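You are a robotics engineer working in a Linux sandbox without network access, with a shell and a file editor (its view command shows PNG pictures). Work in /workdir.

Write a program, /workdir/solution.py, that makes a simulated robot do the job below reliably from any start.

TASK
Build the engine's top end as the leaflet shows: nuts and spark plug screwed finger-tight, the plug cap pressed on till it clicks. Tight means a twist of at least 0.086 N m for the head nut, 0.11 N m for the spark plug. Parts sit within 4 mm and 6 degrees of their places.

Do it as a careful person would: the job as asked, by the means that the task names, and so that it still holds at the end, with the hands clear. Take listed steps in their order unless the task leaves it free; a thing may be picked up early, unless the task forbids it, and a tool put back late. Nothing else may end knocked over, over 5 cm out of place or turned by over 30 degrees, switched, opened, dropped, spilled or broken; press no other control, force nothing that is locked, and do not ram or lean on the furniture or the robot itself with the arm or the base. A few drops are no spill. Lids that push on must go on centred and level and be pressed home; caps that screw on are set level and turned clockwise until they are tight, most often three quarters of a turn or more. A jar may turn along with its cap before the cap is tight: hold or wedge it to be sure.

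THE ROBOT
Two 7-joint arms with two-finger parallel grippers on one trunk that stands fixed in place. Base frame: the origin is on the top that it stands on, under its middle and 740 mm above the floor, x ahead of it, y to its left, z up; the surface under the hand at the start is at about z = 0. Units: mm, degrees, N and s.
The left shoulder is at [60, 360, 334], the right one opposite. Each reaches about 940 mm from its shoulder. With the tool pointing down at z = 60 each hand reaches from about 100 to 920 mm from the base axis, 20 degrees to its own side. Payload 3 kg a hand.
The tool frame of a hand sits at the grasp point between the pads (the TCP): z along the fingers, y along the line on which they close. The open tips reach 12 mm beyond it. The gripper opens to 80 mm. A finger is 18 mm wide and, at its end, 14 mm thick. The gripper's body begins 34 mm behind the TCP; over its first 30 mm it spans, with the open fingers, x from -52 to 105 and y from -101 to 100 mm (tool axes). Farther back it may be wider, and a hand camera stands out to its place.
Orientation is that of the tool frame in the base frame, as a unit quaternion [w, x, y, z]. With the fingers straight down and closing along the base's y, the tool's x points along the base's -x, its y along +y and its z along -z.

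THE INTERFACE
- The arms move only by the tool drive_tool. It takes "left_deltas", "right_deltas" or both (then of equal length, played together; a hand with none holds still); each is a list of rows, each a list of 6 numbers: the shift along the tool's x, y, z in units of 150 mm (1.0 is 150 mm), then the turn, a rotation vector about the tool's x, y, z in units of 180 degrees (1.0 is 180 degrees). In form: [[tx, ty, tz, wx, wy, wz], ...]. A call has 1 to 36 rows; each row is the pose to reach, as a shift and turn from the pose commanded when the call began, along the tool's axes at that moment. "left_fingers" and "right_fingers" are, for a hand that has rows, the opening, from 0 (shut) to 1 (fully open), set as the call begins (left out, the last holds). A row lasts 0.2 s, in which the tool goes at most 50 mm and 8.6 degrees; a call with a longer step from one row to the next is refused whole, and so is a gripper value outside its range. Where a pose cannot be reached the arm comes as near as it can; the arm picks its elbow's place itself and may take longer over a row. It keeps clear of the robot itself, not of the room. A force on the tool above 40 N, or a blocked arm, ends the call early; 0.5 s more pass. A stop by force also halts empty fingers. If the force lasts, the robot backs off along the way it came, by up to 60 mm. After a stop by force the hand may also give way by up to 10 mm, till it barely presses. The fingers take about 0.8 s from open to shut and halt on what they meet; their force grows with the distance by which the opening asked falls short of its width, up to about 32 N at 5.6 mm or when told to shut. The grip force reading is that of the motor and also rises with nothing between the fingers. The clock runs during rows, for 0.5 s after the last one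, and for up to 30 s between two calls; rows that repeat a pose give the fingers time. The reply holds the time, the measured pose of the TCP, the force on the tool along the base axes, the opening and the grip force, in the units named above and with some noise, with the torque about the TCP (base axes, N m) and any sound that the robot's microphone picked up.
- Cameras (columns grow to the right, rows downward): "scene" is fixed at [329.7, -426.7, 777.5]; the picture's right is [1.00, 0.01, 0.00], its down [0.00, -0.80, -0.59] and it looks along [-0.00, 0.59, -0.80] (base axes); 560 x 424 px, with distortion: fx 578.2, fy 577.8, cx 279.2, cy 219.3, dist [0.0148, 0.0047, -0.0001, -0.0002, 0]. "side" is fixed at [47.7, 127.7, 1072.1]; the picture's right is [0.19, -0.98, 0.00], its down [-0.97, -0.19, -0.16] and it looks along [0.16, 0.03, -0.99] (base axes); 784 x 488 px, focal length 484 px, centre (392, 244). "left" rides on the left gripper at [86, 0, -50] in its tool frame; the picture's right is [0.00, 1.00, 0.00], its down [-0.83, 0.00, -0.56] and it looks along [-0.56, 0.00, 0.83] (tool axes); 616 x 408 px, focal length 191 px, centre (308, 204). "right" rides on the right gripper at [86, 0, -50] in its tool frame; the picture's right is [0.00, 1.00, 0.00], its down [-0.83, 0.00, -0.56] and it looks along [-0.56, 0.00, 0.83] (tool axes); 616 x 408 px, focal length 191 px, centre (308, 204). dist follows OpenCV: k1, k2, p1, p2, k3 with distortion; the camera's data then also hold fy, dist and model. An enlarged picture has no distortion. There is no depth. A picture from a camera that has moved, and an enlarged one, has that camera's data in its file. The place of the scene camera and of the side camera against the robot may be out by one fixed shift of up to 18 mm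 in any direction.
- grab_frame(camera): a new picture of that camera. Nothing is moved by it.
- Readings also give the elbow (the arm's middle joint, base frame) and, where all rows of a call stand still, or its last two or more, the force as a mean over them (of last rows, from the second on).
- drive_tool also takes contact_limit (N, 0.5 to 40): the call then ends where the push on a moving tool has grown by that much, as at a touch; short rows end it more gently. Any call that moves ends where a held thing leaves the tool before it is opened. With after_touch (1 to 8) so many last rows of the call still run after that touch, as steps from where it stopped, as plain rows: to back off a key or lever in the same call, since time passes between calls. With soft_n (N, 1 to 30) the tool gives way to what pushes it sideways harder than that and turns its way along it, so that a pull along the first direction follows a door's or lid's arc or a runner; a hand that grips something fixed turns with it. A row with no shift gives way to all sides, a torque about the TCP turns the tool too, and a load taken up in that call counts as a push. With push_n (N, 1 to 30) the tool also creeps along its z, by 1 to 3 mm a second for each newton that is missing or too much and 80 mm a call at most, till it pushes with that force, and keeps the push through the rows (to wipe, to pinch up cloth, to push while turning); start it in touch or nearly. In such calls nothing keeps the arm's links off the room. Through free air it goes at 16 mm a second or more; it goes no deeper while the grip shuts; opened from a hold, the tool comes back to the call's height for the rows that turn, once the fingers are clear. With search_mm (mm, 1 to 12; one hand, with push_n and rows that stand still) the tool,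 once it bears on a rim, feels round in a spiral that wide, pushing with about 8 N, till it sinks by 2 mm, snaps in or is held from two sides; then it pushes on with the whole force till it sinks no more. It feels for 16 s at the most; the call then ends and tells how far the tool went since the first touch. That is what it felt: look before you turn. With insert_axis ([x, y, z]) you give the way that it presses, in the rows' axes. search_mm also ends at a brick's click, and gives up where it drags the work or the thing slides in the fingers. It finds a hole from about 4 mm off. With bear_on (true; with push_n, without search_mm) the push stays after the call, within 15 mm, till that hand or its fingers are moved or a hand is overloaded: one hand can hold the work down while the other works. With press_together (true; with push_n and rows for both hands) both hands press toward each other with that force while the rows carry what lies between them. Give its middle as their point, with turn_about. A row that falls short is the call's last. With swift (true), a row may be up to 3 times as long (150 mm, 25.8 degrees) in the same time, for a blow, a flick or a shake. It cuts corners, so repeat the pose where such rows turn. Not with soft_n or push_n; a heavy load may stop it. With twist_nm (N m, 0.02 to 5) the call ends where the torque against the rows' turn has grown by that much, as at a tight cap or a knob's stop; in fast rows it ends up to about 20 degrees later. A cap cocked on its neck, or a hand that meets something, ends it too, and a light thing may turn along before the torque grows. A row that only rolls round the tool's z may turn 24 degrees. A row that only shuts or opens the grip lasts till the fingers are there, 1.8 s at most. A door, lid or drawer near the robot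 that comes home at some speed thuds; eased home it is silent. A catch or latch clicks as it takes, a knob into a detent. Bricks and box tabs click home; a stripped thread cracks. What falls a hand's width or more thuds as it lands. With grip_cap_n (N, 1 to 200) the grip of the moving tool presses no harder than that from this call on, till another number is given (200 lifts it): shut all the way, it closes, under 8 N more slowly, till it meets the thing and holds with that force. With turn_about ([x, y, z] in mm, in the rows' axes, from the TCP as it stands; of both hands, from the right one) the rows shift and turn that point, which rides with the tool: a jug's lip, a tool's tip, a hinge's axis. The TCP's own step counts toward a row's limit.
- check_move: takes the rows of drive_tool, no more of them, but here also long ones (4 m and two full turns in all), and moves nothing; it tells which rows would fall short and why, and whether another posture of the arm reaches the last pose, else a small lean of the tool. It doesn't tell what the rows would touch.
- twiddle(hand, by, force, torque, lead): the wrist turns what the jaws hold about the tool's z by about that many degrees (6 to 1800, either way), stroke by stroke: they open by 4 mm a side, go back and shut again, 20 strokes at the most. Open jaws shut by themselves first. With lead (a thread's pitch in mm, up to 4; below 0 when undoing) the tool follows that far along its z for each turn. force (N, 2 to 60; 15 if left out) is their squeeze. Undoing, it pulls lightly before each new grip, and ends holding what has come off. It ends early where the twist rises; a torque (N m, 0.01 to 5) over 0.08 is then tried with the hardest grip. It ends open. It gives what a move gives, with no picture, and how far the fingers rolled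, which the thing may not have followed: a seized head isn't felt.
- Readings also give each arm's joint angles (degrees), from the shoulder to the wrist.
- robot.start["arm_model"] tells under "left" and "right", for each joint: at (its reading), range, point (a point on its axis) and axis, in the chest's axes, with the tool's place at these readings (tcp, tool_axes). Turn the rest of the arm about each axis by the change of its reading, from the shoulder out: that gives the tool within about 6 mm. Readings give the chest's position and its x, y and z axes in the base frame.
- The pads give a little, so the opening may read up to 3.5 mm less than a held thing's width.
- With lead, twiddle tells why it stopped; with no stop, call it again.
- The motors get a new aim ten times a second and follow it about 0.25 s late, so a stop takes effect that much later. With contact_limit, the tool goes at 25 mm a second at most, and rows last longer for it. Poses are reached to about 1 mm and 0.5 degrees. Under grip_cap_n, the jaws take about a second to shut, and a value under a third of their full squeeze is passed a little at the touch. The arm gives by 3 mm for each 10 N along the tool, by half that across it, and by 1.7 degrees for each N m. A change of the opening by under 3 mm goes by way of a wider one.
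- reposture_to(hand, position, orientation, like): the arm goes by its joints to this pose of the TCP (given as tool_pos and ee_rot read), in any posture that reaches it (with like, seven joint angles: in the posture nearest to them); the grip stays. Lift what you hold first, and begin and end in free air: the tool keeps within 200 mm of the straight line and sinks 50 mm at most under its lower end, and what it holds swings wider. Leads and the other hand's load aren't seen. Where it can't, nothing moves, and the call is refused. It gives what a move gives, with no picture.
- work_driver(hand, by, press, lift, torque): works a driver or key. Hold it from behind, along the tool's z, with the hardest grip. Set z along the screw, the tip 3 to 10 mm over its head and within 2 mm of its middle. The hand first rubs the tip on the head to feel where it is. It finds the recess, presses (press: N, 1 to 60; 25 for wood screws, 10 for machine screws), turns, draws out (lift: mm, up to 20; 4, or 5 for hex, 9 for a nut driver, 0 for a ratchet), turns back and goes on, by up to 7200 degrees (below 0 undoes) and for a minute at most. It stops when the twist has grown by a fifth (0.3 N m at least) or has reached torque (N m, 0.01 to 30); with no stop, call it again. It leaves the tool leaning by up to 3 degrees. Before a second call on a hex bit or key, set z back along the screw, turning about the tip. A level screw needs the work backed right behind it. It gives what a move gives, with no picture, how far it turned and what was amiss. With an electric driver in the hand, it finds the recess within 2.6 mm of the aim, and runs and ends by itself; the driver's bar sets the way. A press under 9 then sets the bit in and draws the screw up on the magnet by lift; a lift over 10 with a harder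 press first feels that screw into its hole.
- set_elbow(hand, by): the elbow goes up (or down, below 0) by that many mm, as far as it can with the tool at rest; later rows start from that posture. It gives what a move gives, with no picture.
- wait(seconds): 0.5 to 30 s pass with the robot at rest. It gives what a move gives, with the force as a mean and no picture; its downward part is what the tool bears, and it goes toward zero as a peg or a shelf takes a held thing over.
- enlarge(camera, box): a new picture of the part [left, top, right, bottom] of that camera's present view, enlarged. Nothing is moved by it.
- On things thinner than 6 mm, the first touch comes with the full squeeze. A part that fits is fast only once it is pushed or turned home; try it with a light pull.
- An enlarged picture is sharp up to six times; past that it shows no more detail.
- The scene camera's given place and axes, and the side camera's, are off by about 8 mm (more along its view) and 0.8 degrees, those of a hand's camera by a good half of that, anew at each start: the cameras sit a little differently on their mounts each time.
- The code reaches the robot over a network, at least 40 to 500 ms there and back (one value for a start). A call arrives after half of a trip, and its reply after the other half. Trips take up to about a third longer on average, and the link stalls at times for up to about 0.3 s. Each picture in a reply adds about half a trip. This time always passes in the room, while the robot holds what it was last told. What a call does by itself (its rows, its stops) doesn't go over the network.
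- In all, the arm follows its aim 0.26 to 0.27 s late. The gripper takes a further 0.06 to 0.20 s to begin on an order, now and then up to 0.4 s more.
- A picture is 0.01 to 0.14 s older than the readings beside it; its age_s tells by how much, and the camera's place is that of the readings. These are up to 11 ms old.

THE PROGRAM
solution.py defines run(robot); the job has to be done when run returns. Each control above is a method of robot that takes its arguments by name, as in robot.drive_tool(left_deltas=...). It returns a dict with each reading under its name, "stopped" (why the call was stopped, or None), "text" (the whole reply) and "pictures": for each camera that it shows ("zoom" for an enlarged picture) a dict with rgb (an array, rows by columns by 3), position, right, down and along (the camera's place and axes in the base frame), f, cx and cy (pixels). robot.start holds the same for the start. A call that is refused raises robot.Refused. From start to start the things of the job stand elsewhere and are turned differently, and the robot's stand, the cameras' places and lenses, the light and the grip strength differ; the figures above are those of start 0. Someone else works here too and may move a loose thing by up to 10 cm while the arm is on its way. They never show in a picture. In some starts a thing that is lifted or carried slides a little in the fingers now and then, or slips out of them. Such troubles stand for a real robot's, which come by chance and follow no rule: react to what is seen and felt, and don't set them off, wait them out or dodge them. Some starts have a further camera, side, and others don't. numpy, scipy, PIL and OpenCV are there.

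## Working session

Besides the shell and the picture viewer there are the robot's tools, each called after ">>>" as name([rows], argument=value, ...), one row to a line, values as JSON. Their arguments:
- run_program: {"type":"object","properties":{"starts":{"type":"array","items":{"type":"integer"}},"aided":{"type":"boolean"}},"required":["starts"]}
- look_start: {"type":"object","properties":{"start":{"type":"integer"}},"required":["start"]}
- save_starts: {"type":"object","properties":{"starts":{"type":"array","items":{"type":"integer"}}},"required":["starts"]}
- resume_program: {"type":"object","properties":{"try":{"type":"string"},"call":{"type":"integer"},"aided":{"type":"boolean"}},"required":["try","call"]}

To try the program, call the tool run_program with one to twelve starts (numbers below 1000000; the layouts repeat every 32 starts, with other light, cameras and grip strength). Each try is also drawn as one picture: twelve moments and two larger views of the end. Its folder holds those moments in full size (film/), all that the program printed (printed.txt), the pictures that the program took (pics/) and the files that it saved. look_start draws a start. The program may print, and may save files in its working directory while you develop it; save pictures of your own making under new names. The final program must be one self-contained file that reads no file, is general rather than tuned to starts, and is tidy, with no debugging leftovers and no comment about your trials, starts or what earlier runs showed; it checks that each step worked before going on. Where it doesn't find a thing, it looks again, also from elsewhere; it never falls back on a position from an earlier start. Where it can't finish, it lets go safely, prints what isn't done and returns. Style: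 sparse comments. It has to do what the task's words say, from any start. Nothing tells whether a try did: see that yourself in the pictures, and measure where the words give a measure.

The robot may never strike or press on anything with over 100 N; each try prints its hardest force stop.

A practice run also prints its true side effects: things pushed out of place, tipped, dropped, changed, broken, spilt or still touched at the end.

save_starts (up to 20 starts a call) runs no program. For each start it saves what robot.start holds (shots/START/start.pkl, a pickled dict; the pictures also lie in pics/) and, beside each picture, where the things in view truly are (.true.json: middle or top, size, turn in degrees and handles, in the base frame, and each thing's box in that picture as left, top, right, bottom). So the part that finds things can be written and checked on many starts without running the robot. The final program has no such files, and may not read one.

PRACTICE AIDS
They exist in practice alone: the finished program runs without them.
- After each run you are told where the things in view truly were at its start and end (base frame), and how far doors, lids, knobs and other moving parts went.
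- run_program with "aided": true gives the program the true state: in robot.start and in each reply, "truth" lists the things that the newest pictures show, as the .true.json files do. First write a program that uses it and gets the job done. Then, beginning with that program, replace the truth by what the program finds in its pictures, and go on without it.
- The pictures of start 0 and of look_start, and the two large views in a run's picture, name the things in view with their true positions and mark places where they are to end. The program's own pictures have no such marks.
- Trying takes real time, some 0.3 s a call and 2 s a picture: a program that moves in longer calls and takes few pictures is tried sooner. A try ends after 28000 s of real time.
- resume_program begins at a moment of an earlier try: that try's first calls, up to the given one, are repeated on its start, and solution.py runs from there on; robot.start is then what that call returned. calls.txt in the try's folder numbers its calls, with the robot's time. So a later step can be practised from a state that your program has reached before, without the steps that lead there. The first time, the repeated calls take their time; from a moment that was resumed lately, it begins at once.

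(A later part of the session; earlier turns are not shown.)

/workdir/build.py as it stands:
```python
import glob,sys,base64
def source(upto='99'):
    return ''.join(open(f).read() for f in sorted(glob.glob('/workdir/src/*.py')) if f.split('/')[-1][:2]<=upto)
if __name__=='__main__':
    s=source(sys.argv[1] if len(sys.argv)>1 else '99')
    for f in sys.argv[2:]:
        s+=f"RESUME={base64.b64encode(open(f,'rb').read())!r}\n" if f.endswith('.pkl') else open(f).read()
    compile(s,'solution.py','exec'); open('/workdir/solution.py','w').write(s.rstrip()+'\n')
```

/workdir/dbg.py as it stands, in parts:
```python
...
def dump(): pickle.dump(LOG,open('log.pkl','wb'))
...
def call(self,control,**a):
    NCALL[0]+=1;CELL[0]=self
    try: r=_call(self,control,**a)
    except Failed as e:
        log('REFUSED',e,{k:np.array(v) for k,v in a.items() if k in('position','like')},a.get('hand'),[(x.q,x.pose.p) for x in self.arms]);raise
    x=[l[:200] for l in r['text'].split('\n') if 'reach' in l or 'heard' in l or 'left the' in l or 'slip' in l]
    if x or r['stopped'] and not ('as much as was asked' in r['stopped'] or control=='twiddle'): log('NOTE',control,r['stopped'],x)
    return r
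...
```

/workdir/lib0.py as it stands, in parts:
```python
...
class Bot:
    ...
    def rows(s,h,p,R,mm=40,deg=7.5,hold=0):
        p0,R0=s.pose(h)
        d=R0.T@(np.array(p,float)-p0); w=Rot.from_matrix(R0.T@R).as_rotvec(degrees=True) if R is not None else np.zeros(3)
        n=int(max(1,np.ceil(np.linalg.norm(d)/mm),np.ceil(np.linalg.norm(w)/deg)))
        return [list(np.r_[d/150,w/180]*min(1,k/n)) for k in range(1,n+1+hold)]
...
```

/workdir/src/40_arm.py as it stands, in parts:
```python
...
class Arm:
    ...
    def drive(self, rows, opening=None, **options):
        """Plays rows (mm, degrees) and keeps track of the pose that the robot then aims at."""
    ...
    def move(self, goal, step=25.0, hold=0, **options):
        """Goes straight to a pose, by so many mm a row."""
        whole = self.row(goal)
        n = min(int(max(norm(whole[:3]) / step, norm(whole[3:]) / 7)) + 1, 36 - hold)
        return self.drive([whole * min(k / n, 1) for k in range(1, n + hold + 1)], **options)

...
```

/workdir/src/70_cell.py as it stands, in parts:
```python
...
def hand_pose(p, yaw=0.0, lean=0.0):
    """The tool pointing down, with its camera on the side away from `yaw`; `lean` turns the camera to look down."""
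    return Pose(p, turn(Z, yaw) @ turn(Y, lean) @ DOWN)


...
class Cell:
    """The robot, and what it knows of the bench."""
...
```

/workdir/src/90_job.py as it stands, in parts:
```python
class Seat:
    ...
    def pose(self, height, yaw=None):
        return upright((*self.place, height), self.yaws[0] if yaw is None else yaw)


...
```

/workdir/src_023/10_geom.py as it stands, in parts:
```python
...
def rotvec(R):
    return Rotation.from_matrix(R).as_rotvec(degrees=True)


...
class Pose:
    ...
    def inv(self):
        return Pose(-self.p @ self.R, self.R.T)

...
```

```bash
cd /workdir; cat dbg.py c2.py c3.py mock.py t.py truth.py
```

```text
import pickle,time,io,base64,traceback
np.set_printoptions(precision=2,suppress=True,linewidth=250)
LOG=[];TAG=[''];NCALL=[0];CELL=[None];OUT=[];T0=time.time()
def log(*a):
    c=CELL[0]
    if c is None: return
    OUT.append(f"[{NCALL[0]} {c.state['time_s']:.0f}s p{len(LOG)}] "+' '.join(f'{x:.2f}' if isinstance(x,float) else str(x) for x in a))
    open('log.txt','w').write('\n'.join(OUT)+'\n')
_look=Cell.look
def look(self,arm,target=None,size=None,tiles=1):
    v=_look(self,arm,target,size,tiles)
    LOG.append(dict(rgb=v.rgb,f=v.f,centre=v.centre,given=(v.given.p,v.given.R),pose=(v.pose.p,v.pose.R),hand=arm.side,t=self.state['time_s'],tag=TAG[0],
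       tools=[(a.pose.p,a.pose.R,a.opening) for a in self.arms],q=[a.q for a in self.arms],target=target,items=[],truth=self.state.get('truth'),call=NCALL[0],
       things=[(t.kind.name,t.pose.p,t.pose.R) for t in self.things]))
    if self.engine is not None: LOG[-1]['E']=(self.engine.p,self.engine.R)
    if tiles>1: LOG[-1]['engine']=LOG[-1]['E']
    v.rec=LOG[-1]
    return v
Cell.look=look
def trace(arm,line,free,down,stopped):
    n=arm.pose@arm.held
    with open('trace.txt','a') as f: print(NCALL[0],TAG[0],f'{down:.1f}',int(bool(stopped)),f'{arm.engine.local(n.p)[2]:.2f}',(n.p-line.p)[:2],rotvec(line.R@n.R.T),arm.force-free,arm.read('ft_torque'),file=f)
def note(v,name,pose): v.rec['items'].append((name,pose.p,pose.R))
def dump(): pickle.dump(LOG,open('log.pkl','wb'))
NAMES={'hollow dowel':'dowel','cylinder barrel':'barrel','cylinder head':'head','head nut':'nut'}
def aided(cell,engine=True,T=None):
    T=T or cell.robot.start['truth']
    if engine:
        g=[t for t in T if t['name']=='base gasket'][0]['centre']
        cell.furnish(Pose((g[0]+75,g[1]-245,0)));cell.ready=[a for a in cell.arms if norm((a.shoulder-cell.engine.p)[:2])<850]
    cell.fixed.pop('unseen',None)
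    for t in T:
        n=NAMES.get(t['name'],t['name'])
        if n=='top end leaflet':
            cell.fixed['leaflet']=[Solid((-220,220),(-3,160),(-20,308)).within(upright(t['centre'][:2]+[0],t['yaw'])@Pose((0,-97,0),turn(X,-28.7)))]
        elif n in KINDS and not t['tilt']:
            P=upright(t['centre'][:2]+[t['foot_top_z'][0]],t['yaw'])
            if n=='barrel': P=P@Pose((0,12,0))
            cell.things.append(Thing(KINDS[n],P))
_call=Cell.call
def call(self,control,**a):
    NCALL[0]+=1;CELL[0]=self
    try: r=_call(self,control,**a)
    except Failed as e:
        log('REFUSED',e,{k:np.array(v) for k,v in a.items() if k in('position','like')},a.get('hand'),[(x.q,x.pose.p) for x in self.arms]);raise
    x=[l[:200] for l in r['text'].split('\n') if 'reach' in l or 'heard' in l or 'left the' in l or 'slip' in l]
    if x or r['stopped'] and not ('as much as was asked' in r['stopped'] or control=='twiddle'): log('NOTE',control,r['stopped'],x)
    return r
Cell.call=call
class _P(pickle.Pickler):
    def persistent_id(self,o):
        if isinstance(o,type) and globals().get(o.__name__) is o and o.__module__==Pose.__module__: return ('g',o.__name__)
        if isinstance(o,Kind): return ('k',o.name)
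        if type(o).__name__=='Robot': return ('r',0)
def checkpoint(job,name):
    cell=job.cell;st=cell.state;cell.state={k:v for k,v in st.items() if k!='pictures'}
    with open(f'ck_{NCALL[0]}_{name}.pkl'.replace(' ','_'),'wb') as f: _P(f).dump((NCALL[0],job))
    cell.state=st;log('checkpoint',name)
def unpickle(data,robot):
    class U(pickle.Unpickler):
        def persistent_load(self,p): return globals()[p[1]] if p[0]=='g' else KINDS[p[1]] if p[0]=='k' else robot
    NCALL[0],job=U(io.BytesIO(data)).load()
    return job
def restore(robot):
    if 'RESUME' not in globals(): return None
    job=unpickle(base64.b64decode(RESUME),robot)
    job.cell.state.update(robot.start);CELL[0]=job.cell
    return job
if 'Job' in globals():
    _mount=Job.mount
    def mount(self,seat):
        TAG[0]=seat.kind.name;checkpoint(self,f'{len(self.built)}');log('=====',seat.kind.name,f'real {time.time()-T0:.0f} cpu {time.process_time():.0f}')
        try: _mount(self,seat)
        except Failed as e: log('FAILED',e);raise
        finally:
            T=self.cell.state.get('truth') or []
            log('truth',[(t['name'][-6:],*self.cell.engine.local(t['centre']).round().tolist(),t['yaw'],t['tilt']) for t in T if NAMES.get(t['name'],t['name'])==seat.kind.name])
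    Job.mount=mount
def run(robot):
    try:
        job=restore(robot)
        if job is None:
            job=Job(robot);cell=job.cell
            prepare(cell)
            aided(cell,False)
            for t in cell.things: t.pose=t.pose+Z*cell.engine.p[2]
            log('ready',[a.side for a in cell.ready],[k.name for k in KINDS.values() if job.finder.missing(k)])
        del LEAFLET_STEPS[STOP:]
        job.build()
        print('built',len(job.built))
    except Exception: log(traceback.format_exc());print(traceback.format_exc()[-150:])
    finally: dump()
STOP=7
STOP=13
_insert=Job.insert;MAPPED=set()
def insert(self,arm,seat,line,stop):
    n=len(self.built)
    if n in (0,1,7,9,11,12) and n not in MAPPED:
        MAPPED.add(n);across=turn(Z,arm.pose.yaw);free=arm.rest_force();top=arm.engine.p[2]+seat.entry;res=[]
        def peck(o):
            last=(arm.pose@arm.held).p
            arm.shift((line.p+across@o-last)*vec(1,1,0))
            f=self.lower(arm,line+across@o,top-3.5,seat.push,free)-top
            d=across.T@((arm.pose@arm.held).p-line.p);res.append((d[0],d[1],f));F=across.T@(arm.force-free)
            log('map',o[:2],d[:2],f,F)
            arm.shift(Z*(top+4.5-(arm.pose@arm.held).p[2]))
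            return f
        k=1.5 if n>=7 else 1
        xs=k*vec(0,.6,-.6,1.2,-1.2,1.8,-1.8,2.4,-2.4);fs=np.array([peck(vec(x,0,0)) for x in xs])
        x=xs[fs<fs.min()+.7].mean()
        for y in k*vec(.5,-.5,1,-1,1.5,-1.5): peck(vec(x,y,0))
        self.measure(arm)
    return _insert(self,arm,seat,line,stop)
Job.insert=insert
_m2=Job.mount
def mount2(self,seat):
    if len(self.built) in (0,1,3,4,5,6,7,11,12):
        TAG[0]='absent';log('ABSENT',bool(self.inspect(seat,(0,15,30,45) if seat.pitch else seat.yaws[:1])))
    _m2(self,seat)
Job.mount=mount2
"""Kinematic stand-in for the robot: catches Python errors and planning faults offline."""
import sys,os,pickle
os.environ['OMP_NUM_THREADS']='1'
from build import source
from truth import truth
exec(source('99'));exec(open('/workdir/dbg.py').read())
def rim_scores(view,poses):
    t=[t for t in CELL[0].robot.w.things if norm((t.pose.p-poses[0].p)[:2])<4]
    return np.array([1.*bool(t and abs(t[0].pose.p[2]-p.p[2])<.6) for p in poses])
for k in KINDS.values():
    if k.looks is shiny: k.looks=lambda *a:True
COL={'reed valve':(40,40,45),'base gasket':(60,140,80),'head gasket':(210,110,40),'barrel':(60,60,65),'plug cap':(200,40,40),'spark plug':(230,230,225)}
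def ik(a,P):
    c=a.chain;q=a.q
    for _ in range(25):
        R,t=c.frames(q);R,t=R[0],t[0];T=Pose(t[6],R[6])@c.home
        e=np.r_[P.p-T.p,200*np.radians(rotvec(P.R@T.R.T))]
        if norm(e)<.02: return q
        ax=np.einsum('kij,kj->ki',R,c.axes);pt=np.einsum('kij,kj->ki',R,c.points)+t
        J=np.c_[np.cross(ax,T.p-pt),200*ax].T
        J=J*np.sqrt(W:=np.clip(np.minimum(q-c.limits[:,0],c.limits[:,1]-q)/8,.01,1))
        q=np.clip(q+np.sqrt(W)*np.degrees(J.T@np.linalg.solve(J@J.T+20*np.eye(6),e)),*c.limits.T)
    return q if norm(e)<2 else None
class Mock:
    class Refused(Exception): pass
    def __init__(s,n,events=None):
        s.start=pickle.load(open(f'/workdir/shots/{n}/start.pkl','rb'));s.start['truth']=T=truth(n)
        s.w=Cell(s);aided(s.w);s.st={k:v for k,v in s.start.items() if k!='pictures'};s.w.state=s.st;s.held={};s.events=events or {}
        for t in T:
            if t['tilt']:
                k=KINDS[NAMES.get(t['name'],t['name'])];P=k.laid(turn(Z,t['yaw'])@turn(Y,t['tilt']))
                s.w.things.append(Thing(k,P+np.r_[t['centre'][:2],t['foot_top_z'][0]]))
            if t['name']=='top end leaflet': s.leaf=upright(t['centre'][:2]+[0],t['yaw'])@Pose((0,-97,0))
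        s.n=0
    def put(s,a,q):
        P=a.chain.tool(q)[0];d=a.side
        s.st.update({d+'_joint angles':q,d+'_tool_pos':P.p,d+'_ee_rot':np.roll(Rotation.from_matrix(P.R).as_quat(),1)})
        if d in s.held: s.held[d][0].pose=P@s.held[d][1]
    def arm(s,d): return s.w.arms[d=='right']
    def reply(s,**k):
        s.st['time_s']+=1
        return dict(s.st,**{'stopped':None,'text':'','pictures':{},**k})
    def floor(s,t,free=False):
        p=s.w.engine.local(t.pose.p)
        for seat in LEAFLET_STEPS:
            if seat.kind is t.kind and norm(p[:2]-seat.place)<3 and p[2]>45: return seat.stop if seat.pitch else seat.rest
        z=t.pose.p[2]-t.pose.at(t.kind.corners)[:,2].min()
        return z+max([h for sh,h in SHELVES[:1] if sh.distance(p*vec(1,1,0)+Z)<0]+[0])
    def clash(s,a,what):
        P=a.pose;sk=[x[0] for x in s.held.values()]
        g=gap(s.w.solids(sk+['next job','leaflet']),P.at(np.vstack([HAND_SKIN,finger_skin(a.opening+1.5)]))[None])[0];l=a.link_gap(a.q[None],False)[0]
        if g<-1.5 or l<-3: log('MOCK clash',what,a.side,g,l,P.p)
    def drive_tool(s,contact_limit=None,**k):
        d='left' if 'left_deltas' in k else 'right';a=s.arm(d);rows=np.array(k[d+'_deltas'])*vec(150,150,150,180,180,180);out={}
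        steps=np.diff(np.vstack([np.zeros(6),rows]),axis=0)
        if len(rows)>36 or norm(steps[:,:3],axis=1).max()>50.01 or (norm(steps[:,3:],axis=1)>np.where(norm(steps[:,3:5],axis=1)<.01,24,8.6)).any(): raise s.Refused('rows')
        if d+'_fingers' in k:
            w=80*k[d+'_fingers']
            if d in s.held and w>a.opening: s.drop(d)
            if w<1 and d not in s.held:
                for t in s.w.things:
                    pts=a.pose.local(np.vstack([x.skin(2) for x in t.solids()]));m=(abs(pts[:,0])<9)&(pts[:,2]<12)&(pts[:,2]>-8)&(abs(pts[:,1])<a.opening/2+1)
                    if m.any():
                        w=np.ptp(pts[m,1]);t.pose=t.pose-a.pose.R[:,1]*(pts[m,1].max()-w/2);s.held[d]=(t,a.pose.inv@t.pose)
                        w=min((h.width for h in t.kind.holds),key=lambda x:abs(x-w));break
            s.st[d+'_grip_width']=a.opening if d in s.held and w<1 else w
        start=a.aim;F=np.zeros(3)
        for r in rows:
            P=a.aim=start@Pose(r[:3],turn(r[3:]))
            if d in s.held:
                t,h=s.held[d];deep=s.floor(Thing(t.kind,P@h))-(P@h).p[2]
                if 0<deep<25: P=P+Z*deep;F=Z*2*deep
                if t.kind.name=='plug cap' and deep>4 and deep<25 and P.p[2]>200: out['heard']='snap'
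            q=ik(a,P)
            if q is None: out['text']='out of reach';a.aim=a.pose;break
            s.put(a,q)
            if contact_limit and F[2]-a.force[2]>contact_limit: out['stopped']="as much as was asked row's line";a.aim=P;F=F*.5;break
        s.clash(a,'drive');s.st[d+'_wrist_force']=s.st[d+'_mean force']=F
        if d in s.held and a.pose.p[2]>150 and s.events.get(s.held[d][0].kind.name):
            t=s.held[d][0];R=s.events.pop(t.kind.name);s.held.pop(d);s.st[d+'_grip_width']=0;t.pose=t.kind.laid(R)+s.w.engine.at((-60,-220,0));log('MOCK slip')
        return s.reply(**out)
    def drop(s,d):
        t=s.held.pop(d)[0];t.pose=t.pose+Z*(s.floor(t)-t.pose.p[2])
    def reposture_to(s,hand,position,orientation,like):
        a=s.arm(hand);s.put(a,np.array(like));a.aim=a.pose;s.clash(a,'travel');return s.reply()
    def twiddle(s,hand,**k):
        a=s.arm(hand)
        if hand in s.held: s.drop(hand)
        t=min(s.w.things,key=lambda t:norm(t.middle-a.pose.p));t.pose=t.pose-6*Z;s.put(a,ik(a,a.pose-6*Z));a.aim=a.pose;s.st[hand+'_grip_width']=20
        return s.reply(stopped='the twist rose',**{'fingers rolled':1800})
    def wait(s,seconds): return s.reply()
    def grab_frame(s,camera): return s.reply(pictures={camera:s.render(camera,(0,0,616,408))})
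    def enlarge(s,camera,box): return s.reply(pictures={'zoom':s.render(camera,box)})
    def render(s,camera,box):
        C=s.arm(camera).pose@LENS;k=616/(box[2]-box[0])
        pic=dict(position=C.p,right=C.R[:,0],down=C.R[:,1],along=C.R[:,2],f=FOCAL*k,cx=(308-box[0])*k,cy=(204-box[1])*k,rgb=np.full((408,616,3),110,'u1'))
        v=View(pic);faces=[]
        items=[(t.kind.shape,t.pose,COL.get(t.kind.name,(190,190,190))) for t in s.w.things]+[(ENGINE,s.w.engine,(160,160,165)),(LEAFLET,s.leaf,(240,240,230))]
        for sh,P,c in items:
            e=P.local(C.p);c=np.array(c)
            for b in sh.bodies:
                n=len(b.low);polys=[np.array([b.low[i],b.low[(i+1)%n],b.high[(i+1)%n],b.high[i]]) for i in range(n)]+[b.high,b.low]
                for poly,nm,o in zip(polys,b.normals,b.offsets):
                    if nm@e>o: faces.append((P.at(poly),c*(.6+.4*(P.R@nm)@unit(vec(.4,.3,.8)))))
        zb=np.zeros((408,616),'f4');im=pic['rgb'];U,W=np.meshgrid((np.arange(616)-v.centre[0])/v.f,(np.arange(408)-v.centre[1])/v.f)
        for poly,c in faces:
            q=C.local(poly)
            if q[:,2].min()<10: continue
            uv=v.pixels(q);x0,y0=np.maximum(uv.min(0)-1,0).astype(int);x1,y1=np.minimum(uv.max(0)+2,(616,408)).astype(int)
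            if x1<=x0 or y1<=y0: continue
            m=np.zeros((y1-y0,x1-x0),'u1');cv2.fillConvexPoly(m,np.int32((uv-(x0,y0))*16),1,cv2.LINE_8,4)
            nm=np.cross(q[1]-q[0],q[len(q)//2+(len(q)>4)]-q[0]) if len(q)>4 else np.cross(q[1]-q[0],q[2]-q[0]);S=np.s_[y0:y1,x0:x1];z=(nm[0]*U[S]+nm[1]*W[S]+nm[2])/(nm@q[0]+1e-9)
            m=(m>0)&(z>zb[S]);zb[S][m]=z[m];im[S][m]=c
        for sh,P,c in items:
            pts,tn,w=sh.seen_from(P.local(C.p));q=C.local(P.at(pts));uv=v.pixels(q).round().astype(int);ok=(uv>=0).all(1)&(uv<(616,408)).all(1)&(q[:,2]>10)
            ok[ok]=q[ok,2]<1/np.maximum(zb[uv[ok,1],uv[ok,0]],1e-6)+3
            for a,b in zip(v.project(P.at(pts[ok]-tn[ok]*.7)),v.project(P.at(pts[ok]+tn[ok]*.7))): cv2.line(im,np.int32(a*16).tolist(),np.int32(b*16).tolist(),(np.array(c)*.4+(90 if c[0]<70 and c[1]<70 else 0)).tolist(),1,cv2.LINE_AA,4)
        return pic
if os.environ.get('HOOK'): exec(open('/workdir/'+os.environ['HOOK']).read())
def play(n,events=None,stop=99,survey=False):
    os.makedirs(f'/workdir/m/{n}',exist_ok=True);os.chdir('/workdir');rb=Mock(n,events);os.chdir(f'/workdir/m/{n}');OUT.clear();LOG.clear();NCALL[0]=0
    for f in os.listdir('.'): os.remove(f)
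    job=Job(rb);cell=job.cell;aided(cell);CELL[0]=cell;t=time.time()
    cell.things=[] if survey else [Thing(x.kind,x.pose) for x in rb.w.things]
    for a in cell.arms: a.engine=cell.engine
    try:
        if survey: job.finder.survey()
        job.build()
    except Exception: print(traceback.format_exc()[-900:])
    print(n,'built',len(job.built),'calls',NCALL[0],f'{time.time()-t:.0f}s','clashes',sum('MOCK clash' in l for l in OUT),'takes',sum('] take' in l for l in OUT),flush=True);dump()
if __name__=='__main__':
    for n in sys.argv[1:]: play(int(n))
import os
os.environ['OMP_NUM_THREADS']='1'
from d2 import *
exec(open('dbg.py').read())
from truth import truth
class Rb:
    def __init__(s,n):
        s.start=pickle.load(open(f'shots/{n}/start.pkl','rb'));s.start['truth']=truth(n)
def setup(n):
    job=Job(Rb(n));cell=job.cell;aided(cell)
    for t in truth(n):
        if t['tilt']:
            k=KINDS[NAMES.get(t['name'],t['name'])];P=k.laid(turn(Z,t['yaw'])@turn(Y,t['tilt']))
            cell.things.append(Thing(k,P+np.r_[t['centre'][:2],t['foot_top_z'][0]]))
    return job,cell
def tag(c): return f"{c[0].side[0]}{c[1].lean or ''}"+(f"/{norm(c[1].pose.p[:2]):.0f}" if norm(c[1].pose.p[:2])>1 else '')
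if __name__=='__main__':
  for n in map(int,sys.argv[1:]):
    job,cell=setup(n);P=job.planner;out=[];t00=time.time()
    for seat in LEAFLET_STEPS:
        things=[t for t in cell.things if t.kind is seat.kind];name=seat.kind.name
        ways=[(t,1,0 if seat.pitch else 45) for t in things]+[(t,1,100) for t in things]+[(t,0,100) for t in things]
        for t,direct,lean in ways:
            c=P.choose(t,job.goals(seat) if direct else job.clearings(t),lean)
            if c: break
        out.append((f"{name[:6]}:{tag(c)}"+'' if direct else f"{name[:6]}:VIA {tag(c)}") if c else f"**{name}@{cell.engine.local(t.pose.p).round()}**")
        cell.things.remove(t)
        cell.fixed[name]=cell.fixed.get(name,[])+Thing(t.kind,cell.engine@seat.pose(seat.rest)).solids()
    print(n,*out,f'{time.time()-t00:.0f}s',flush=True)
import json,glob
def truth(s):
    seen={}
    for f in glob.glob(f'shots/{s}/pics/*.true.json'):
        for t in json.load(open(f))['things']:
            seen[(t['name'],tuple(t['centre']))]=t
    return [t for k,t in sorted(seen.items())]
```

```bash
cd /workdir; grep dowel runs/024_start7/trace.txt | sed -n '1,40p' | cut -c1-140; cat runs/024_start7/calls.txt | sed -n '200,215p' | cut -c1-250
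```

```text
226 dowel 1.1 0 205.75 [-0.1   0.18] [-0.02 -0.03  0.06] [0.07 0.54 0.56] [-0.01  0.03 -0.01]
227 dowel 1.1 0 204.55 [ 0.1  -0.62] [-0.02 -0.03  0.06] [-0.13  0.04 -0.44] [ 0.    0.02 -0.04]
228 dowel 1.1 0 203.05 [-0.    0.18] [-0.02 -0.03  0.06] [-0.23 -0.86 -0.14] [0.   0.01 0.  ]
229 dowel 1.1 0 201.85 [-0.3   0.08] [-0.02 -0.03  0.06] [-0.73 -0.26 -0.04] [-0.01  0.04 -0.04]
230 dowel 1.1 0 200.85 [-0.31  0.38] [-0.02 -0.02 -0.41] [-0.03 -0.06  0.36] [ 0.02 -0.03  0.03]
231 dowel 2.0 0 198.75 [-0.    0.28] [-0.02 -0.03  0.06] [2.07 0.24 0.36] [ 0.   -0.04 -0.02]
232 dowel 1.1 0 197.25 [-0.31 -0.14] [-0.02 -0.03  0.06] [ 0.97 -0.56 -0.44] [ 0.01 -0.01 -0.03]
235 dowel 1.1 0 204.55 [-0.3   0.22] [-0.02 -0.03  0.06] [-0.53 -0.26  0.66] [0.04 0.   0.  ]
236 dowel 1.1 0 203.65 [-0.3   0.22] [-0.02 -0.03  0.06] [-0.83 -0.56  0.16] [-0.04 -0.02 -0.04]
237 dowel 1.1 0 202.35 [-0.1  -0.98] [-0.02 -0.03  0.06] [ 0.07 -1.36 -0.04] [-0.01  0.01 -0.01]
238 dowel 1.1 0 201.35 [-0.5   0.22] [-0.02 -0.03  0.06] [ 0.07 -0.16  0.46] [ 0.   -0.01  0.03]
239 dowel 1.1 0 200.55 [0.5  0.42] [-0.02 -0.03  0.06] [-0.03 -0.46  0.36] [ 0.01 -0.01  0.  ]
240 dowel 2.0 0 198.15 [0.66 0.1 ] [ 0.3   0.15 -0.3 ] [-1.63  1.44  0.36] [0.07 0.05 0.  ]
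241 dowel 1.1 0 197.05 [-0.62 -0.45] [-0.13 -0.05  0.17] [0.67 1.04 0.86] [0.05 0.   0.02]
244 dowel 1.1 0 204.85 [-0.44 -0.42] [-0.13 -0.05  0.17] [-0.13  0.04  0.16] [ 0.02  0.04 -0.02]
245 dowel 1.1 0 203.74 [0.19 0.56] [ 0.43  0.06 -0.3 ] [-0.43  0.14 -0.34] [-0.02  0.01 -0.01]
246 dowel 1.1 0 202.95 [0.16 0.78] [-0.13 -0.05  0.17] [-0.13 -0.06 -0.04] [-0.02  0.03 -0.03]
247 dowel 1.1 0 201.55 [-0.84  0.28] [-0.13 -0.05  0.17] [-0.53  0.44 -0.64] [-0.01 -0.02  0.01]
248 dowel 1.1 0 200.15 [ 0.26 -0.22] [-0.13 -0.04 -0.3 ] [-0.03  0.84  1.56] [ 0.03 -0.05  0.02]
249 dowel 1.1 0 199.95 [ 0.29 -0.19] [0.32 0.03 0.17] [0.27 1.24 2.36] [0.06 0.   0.  ]
250 dowel 1.1 0 199.36 [0.14 0.3 ] [-0.17  0.18 -0.16] [-0.33  3.54  4.86] [ 0.04  0.02 -0.02]
253 dowel 1.1 0 202.65 [ 0.24 -0.31] [-0.06  0.2  -0.16] [-0.53 -0.16  0.36] [ 0.02 -0.01  0.01]
254 dowel 1.1 0 201.85 [ 0.34 -0.41] [-0.06  0.2  -0.16] [-0.73 -0.06  0.06] [0.03 0.   0.  ]
255 dowel 1.1 0 200.35 [-0.26  0.15] [ 0.04 -0.37  0.4 ] [-0.03 -0.66 -0.94] [-0.03  0.   -0.02]
256 dowel 1.1 0 199.95 [ 0.09 -0.1 ] [-0.08  0.31 -0.16] [ 0.97 -0.86  1.76] [-0.01  0.   -0.03]
257 dowel 1.1 0 197.75 [ 0.88 -0.08] [ 0.13 -0.23 -0.05] [ 1.77 -1.66 -0.34] [-0.01 -0.08  0.02]
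260 dowel 1.1 0 205.05 [ 0.11 -0.27] [ 0.15 -0.34 -0.05] [-0.33 -0.66 -0.04] [ 0.   -0.02 -0.02]
261 dowel 1.1 0 203.45 [ 0.27 -0.29] [-0.08  0.31  0.4 ] [-0.23 -0.46  0.16] [-0.02 -0.02 -0.01]
262 dowel 1.1 0 202.75 [-0.34  0.43] [ 0.13 -0.23 -0.17] [1.07 0.04 0.66] [-0.01 -0.01  0.03]
263 dowel 1.1 0 201.65 [ 0.27 -0.59] [-0.08  0.31 -0.05] [ 0.47  0.04 -1.14] [0.02 0.02 0.02]
264 dowel 1.1 0 200.65 [-0.55 -0.82] [ 0.02 -0.25 -0.05] [0.47 0.14 1.26] [ 0.    0.03 -0.01]
265 dowel 1.1 0 199.15 [-0.25  1.38] [ 0.02 -0.25 -0.05] [ 0.37 -0.56 -0.24] [-0.04 -0.01  0.  ]
266 dowel 1.1 0 198.26 [0.61 1.19] [-0.28  0.16 -0.05] [-1.63  2.84 -0.14] [ 0.08  0.02 -0.02]
267 dowel 1.1 0 198.16 [ 0.15 -0.43] [-0.28  0.16 -0.05] [-1.33  3.04  1.26] [ 0.05  0.03 -0.03]
268 dowel 1.1 0 196.65 [ 0.11 -0.5 ] [ 0.34 -0.08 -0.17] [-0.53 -0.46 -0.94] [0.   0.03 0.01]
271 dowel 1.1 0 204.25 [ 0.38 -0.11] [ 0.34 -0.08  0.4 ] [-0.13 -0.56  0.06] [ 0.02 -0.02 -0.02]
272 dowel 1.1 0 203.26 [-0.63 -0.12] [-0.17  0.18 -0.16] [-0.03 -0.86  0.06] [0.02 0.   0.02]
273 dowel 1.1 0 202.06 [-0.74 -0.08] [-0.28  0.16 -0.16] [ 0.27 -0.06  0.56] [-0.02  0.01 -0.03]
274 dowel 1.1 0 200.75 [0.19 0.15] [-0.09 -0.27 -0.17] [-1.33 -0.46 -0.54] [ 0.   -0.01  0.02]
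275 dowel 1.1 0 200.24 [ 0.38 -0.16] [ 0.45 -0.06  0.4 ] [ 0.67 -1.16  1.76] [-0.01 -0.04  0.02]
200 234.9 s reposture_to
201 236.3 s reposture_to
202 237.6 s reposture_to
203 239.0 s reposture_to
204 240.5 s reposture_to
205 242.9 s reposture_to
206 243.9 s drive_tool
207 244.1 s enlarge
208 245.2 s drive_tool
209 247.5 s drive_tool
210 248.3 s drive_tool
211 249.2 s drive_tool
212 250.0 s drive_tool
213 250.1 s enlarge
214 251.1 s drive_tool
215 252.3 s drive_tool
```

View /workdir/start0/pics/000_scene.png

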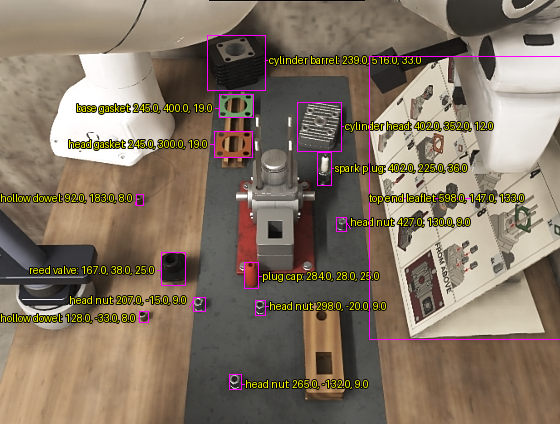

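```bash
cd /workdir; cat > x1.py <<'EOF'
def run(robot):
    cell=Cell(robot);R={}
    rng=np.random.default_rng(1)
    for arm in cell.arms:
        arm.move(hand_pose((330,400 if arm.side=='left' else -100,380),20 if arm.side=='left' else -30),30)
        def rec(name):
            d=arm.aim.inv@arm.pose
            R.setdefault((arm.side,name),[]).append(np.r_[d.p,rotvec(d.R),arm.q,arm.pose.p,cell.state['time_s']])
        def many(name,n,rows,**k):
            for i in range(n):
                arm.drive(rows(i) if callable(rows) else rows,**k);rec(name)
        z=np.zeros(6);e=np.eye(6)
        many('zero',8,[z])
        many('z1.1',20,[1.1*e[2]])
        many('z-1.1',20,[-1.1*e[2]])
        many('z.3',20,[.3*e[2]])
        many('x.2',15,[.2*e[0]])
        many('x-.2',15,[-.2*e[0]])
        many('y.2',15,[.2*e[1]])
        many('y-.2',15,[-.2*e[1]])
        many('rz.1',10,[.1*e[5]])
        many('rx.1',10,[.1*e[3]])
        many('z5',8,lambda i:[(1 if i%4<2 else -1)*k*e[2] for k in range(1,6)])
        many('z5hold',8,lambda i:[(1 if i%4<2 else -1)*min(k,5)*e[2] for k in range(1,10)])
        many('z5cl',8,lambda i:[(1 if i%4<2 else -1)*k*e[2] for k in range(1,6)],contact_limit=5)
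        many('dither',8,lambda i:[a*(np.cos(k*2.1)*e[0]+np.sin(k*2.1)*e[1]) for k,a in enumerate(np.linspace(3,0,12))])
        many('rand',20,lambda i:[np.r_[rng.uniform(-2,2,2),0,0,0,0]])
        many('zero2',5,[z]*5)
        for i in range(4): cell.call('wait',seconds=1);rec('wait')
        print(cell.state['text'])
    pickle.dump(R,open('R.pkl','wb'))
EOF
python3 build.py 99 dbg.py x1.py
```

```text
(no output)
```

>>> run_program(starts=[7,2])

```text
start 7: the program ran to its end; ended at 457 s after 420 calls; force stops 0; side effects: none; picture: runs/025_start7/film.png
truly, at the start (base frame, mm): hollow dowel middle [422.0, 177.0, 8.0], turned -104.0 degrees; hollow dowel middle [414.0, 148.0, 8.0], turned 20.0 degrees; base gasket middle [245.0, 400.0, 19.0], turned -90.0 degrees; head gasket middle [245.0, 300.0, 19.0], turned -90.0 degrees; cylinder barrel middle [162.0, 161.0, 33.0], turned 167.0 degrees; cylinder head middle [412.0, 339.0, 12.0], turned 4.0 degrees; reed valve middle [148.0, -117.0, 25.0], turned 0.0 degrees; head nut middle [180.0, 56.0, 9.0], turned 54.0 degrees; head nut middle [128.0, 50.0, 9.0], turned -113.0 degrees; head nut middle [255.0, -9.0, 9.0], turned 33.0 degrees; head nut middle [233.0, -143.0, 9.0], turned -33.0 degrees; spark plug middle [334.0, 13.0, 36.0], turned 68.0 degrees; plug cap middle [174.0, -208.0, 25.0], turned 3.0 degrees; top end leaflet middle [602.0, 138.0, 133.0], turned -89.0 degrees
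truly, at the end (base frame, mm): hollow dowel middle [422.0, 177.0, 8.0], turned -104.0 degrees; hollow dowel middle [414.0, 148.0, 8.0], turned 20.0 degrees; base gasket middle [245.0, 400.0, 19.0], turned -90.0 degrees; head gasket middle [245.0, 300.0, 19.0], turned -90.0 degrees; cylinder barrel middle [162.0, 161.0, 33.0], turned 167.0 degrees; cylinder head middle [412.0, 339.0, 12.0], turned 4.0 degrees; reed valve middle [148.0, -117.0, 25.0], turned 0.0 degrees; head nut middle [180.0, 56.0, 9.0], turned 54.0 degrees; head nut middle [128.0, 50.0, 9.0], turned -113.0 degrees; head nut middle [255.0, -9.0, 9.0], turned 33.0 degrees; head nut middle [233.0, -143.0, 9.0], turned -33.0 degrees; spark plug middle [334.0, 13.0, 36.0], turned 68.0 degrees; plug cap middle [174.0, -208.0, 25.0], turned 3.0 degrees
time_s: 228.2
left_tool_pos: [331.6, 404.7, 373.5]
left_ee_rot: [0.001, -0.167, 0.986, -0.009]
left_wrist_force: [1.0, 0.0, -0.1]
left_mean force: [0.12, 0.15, 0.3]
left_ft_torque: [-0.01, 0.01, -0.02]
left_grip_width: 79.9
left_gripper_force: 0.0
left_joint angles: [-5.3, -53.7, -3.8, 156.8, -2.1, 76.8, 12.2]
left_elbow: [-147.4, 347.3, 589.6]
right_tool_pos: [570.9, -123.5, 362.3]
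right_ee_rot: [0.0, 0.0, 1.0, 0.0]
right_wrist_force: [0.4, 0.6, -0.1]
right_mean force: [-0.18, -0.12, 0.31]
right_ft_torque: [0.03, 0.01, 0.02]
right_grip_width: 79.9
right_gripper_force: 0.1
right_joint angles: [20.2, 1.4, 4.7, 112.3, -0.1, 66.3, 24.9]
right_elbow: [143.9, -323.0, 646.6]
chest position: [0.1, 0.1, 334.1]
chest axes: [[1.0, 0.0, 0.0], [0.0, 1.0, 0.0], [0.0, 0.0, 1.0]]
time_s: 457.2
left_tool_pos: [331.6, 404.7, 373.5]
left_ee_rot: [0.001, -0.167, 0.986, -0.009]
left_wrist_force: [-0.2, 0.8, -0.1]
left_mean force: [0.2, -0.06, 0.13]
left_ft_torque: [0.03, -0.03, 0.02]
left_grip_width: 79.9
left_gripper_force: 0.0
left_joint angles: [-5.3, -53.7, -3.8, 156.8, -2.0, 76.8, 12.2]
left_elbow: [-147.4, 347.3, 589.6]
right_tool_pos: [328.4, -92.3, 373.5]
right_ee_rot: [-0.004, 0.268, 0.963, -0.009]
right_wrist_force: [-0.3, -0.4, -0.4]
right_mean force: [-0.02, 0.15, 0.25]
right_ft_torque: [-0.01, -0.01, 0.01]
right_grip_width: 79.9
right_gripper_force: 0.1
right_joint angles: [24.8, -32.6, 17.5, 142.5, 9.6, 70.3, 67.3]
right_elbow: [-45.8, -380.1, 644.3]
chest position: [0.1, 0.1, 334.1]
chest axes: [[1.0, 0.0, 0.0], [0.0, 1.0, 0.0], [0.0, 0.0, 1.0]]

start 2: the program ran to its end; ended at 437 s after 420 calls; force stops 0; side effects: none; picture: runs/025_start2/film.png
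truly, at the start (base frame, mm): hollow dowel middle [209.0, 142.0, 8.0], turned -69.0 degrees; hollow dowel middle [420.0, 93.0, 8.0], turned 122.0 degrees; base gasket middle [245.0, 400.0, 19.0], turned -90.0 degrees; head gasket middle [245.0, 300.0, 19.0], turned -90.0 degrees; cylinder barrel middle [392.0, 305.0, 33.0], turned -74.0 degrees; cylinder head middle [358.0, 444.0, 12.0], turned -25.0 degrees; reed valve middle [77.0, -189.0, 25.0], turned -17.0 degrees; head nut middle [225.0, 26.0, 9.0], turned -32.0 degrees; head nut middle [192.0, -198.0, 9.0], turned 111.0 degrees; head nut middle [236.0, -231.0, 9.0], turned 16.0 degrees; head nut middle [162.0, 53.0, 9.0], turned 130.0 degrees; spark plug middle [338.0, -67.0, 36.0], turned -43.0 degrees; plug cap middle [425.0, 39.0, 25.0], turned -132.0 degrees; top end leaflet middle [592.0, 76.0, 133.0], turned -96.0 degrees
truly, at the end (base frame, mm): hollow dowel middle [209.0, 142.0, 8.0], turned -69.0 degrees; hollow dowel middle [420.0, 93.0, 8.0], turned 122.0 degrees; base gasket middle [245.0, 400.0, 19.0], turned -90.0 degrees; head gasket middle [245.0, 300.0, 19.0], turned -90.0 degrees; cylinder barrel middle [392.0, 305.0, 33.0], turned -74.0 degrees; cylinder head middle [358.0, 444.0, 12.0], turned -25.0 degrees; reed valve middle [77.0, -189.0, 25.0], turned -17.0 degrees; head nut middle [225.0, 26.0, 9.0], turned -32.0 degrees; head nut middle [192.0, -198.0, 9.0], turned 111.0 degrees; head nut middle [236.0, -231.0, 9.0], turned 16.0 degrees; head nut middle [162.0, 53.0, 9.0], turned 130.0 degrees; spark plug middle [338.0, -67.0, 36.0], turned -43.0 degrees; plug cap middle [425.0, 39.0, 25.0], turned -132.0 degrees; top end leaflet middle [592.0, 76.0, 133.0], turned -96.0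 degrees
time_s: 218.1
left_tool_pos: [332.1, 403.7, 374.1]
left_ee_rot: [0.003, -0.165, 0.986, -0.008]
left_wrist_force: [-0.2, 0.3, -0.6]
left_mean force: [-0.04, -0.29, 0.08]
left_ft_torque: [0.03, -0.02, 0.01]
left_grip_width: 79.9
left_gripper_force: 0.1
left_joint angles: [-4.6, -53.9, -4.1, 156.9, -2.5, 76.6, 12.6]
left_elbow: [-150.0, 347.6, 586.9]
right_tool_pos: [623.5, -118.8, 367.6]
right_ee_rot: [0.0, 0.0, 1.0, 0.0]
right_wrist_force: [-0.3, -0.6, 0.0]
right_mean force: [-0.12, 0.17, -0.14]
right_ft_torque: [0.02, 0.0, -0.02]
right_grip_width: 79.9
right_gripper_force: 0.0
right_joint angles: [18.7, 10.1, 4.8, 100.3, -0.9, 69.7, 23.8]
right_elbow: [186.6, -309.3, 629.8]
chest position: [-0.0, -0.1, 334.2]
chest axes: [[1.0, 0.0, 0.0], [0.0, 1.0, 0.0], [0.0, 0.0, 1.0]]
time_s: 436.8
left_tool_pos: [332.2, 403.9, 374.0]
left_ee_rot: [0.003, -0.165, 0.986, -0.008]
left_wrist_force: [-0.6, 0.4, -0.8]
left_mean force: [-0.01, -0.31, 0.12]
left_ft_torque: [-0.01, 0.03, 0.01]
left_grip_width: 79.9
left_gripper_force: 0.0
left_joint angles: [-4.6, -53.9, -4.1, 156.9, -2.5, 76.6, 12.6]
left_elbow: [-150.0, 347.6, 586.9]
right_tool_pos: [327.8, -92.0, 374.3]
right_ee_rot: [0.0, 0.267, 0.964, -0.007]
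right_wrist_force: [0.2, -0.1, 1.2]
right_mean force: [-0.1, 0.03, 0.01]
right_ft_torque: [-0.02, -0.01, -0.01]
right_grip_width: 79.9
right_gripper_force: 0.1
right_joint angles: [25.0, -32.9, 17.5, 142.7, 9.5, 70.0, 67.4]
right_elbow: [-48.8, -379.9, 641.7]
chest position: [-0.0, -0.1, 334.2]
chest axes: [[1.0, 0.0, 0.0], [0.0, 1.0, 0.0], [0.0, 0.0, 1.0]]
```

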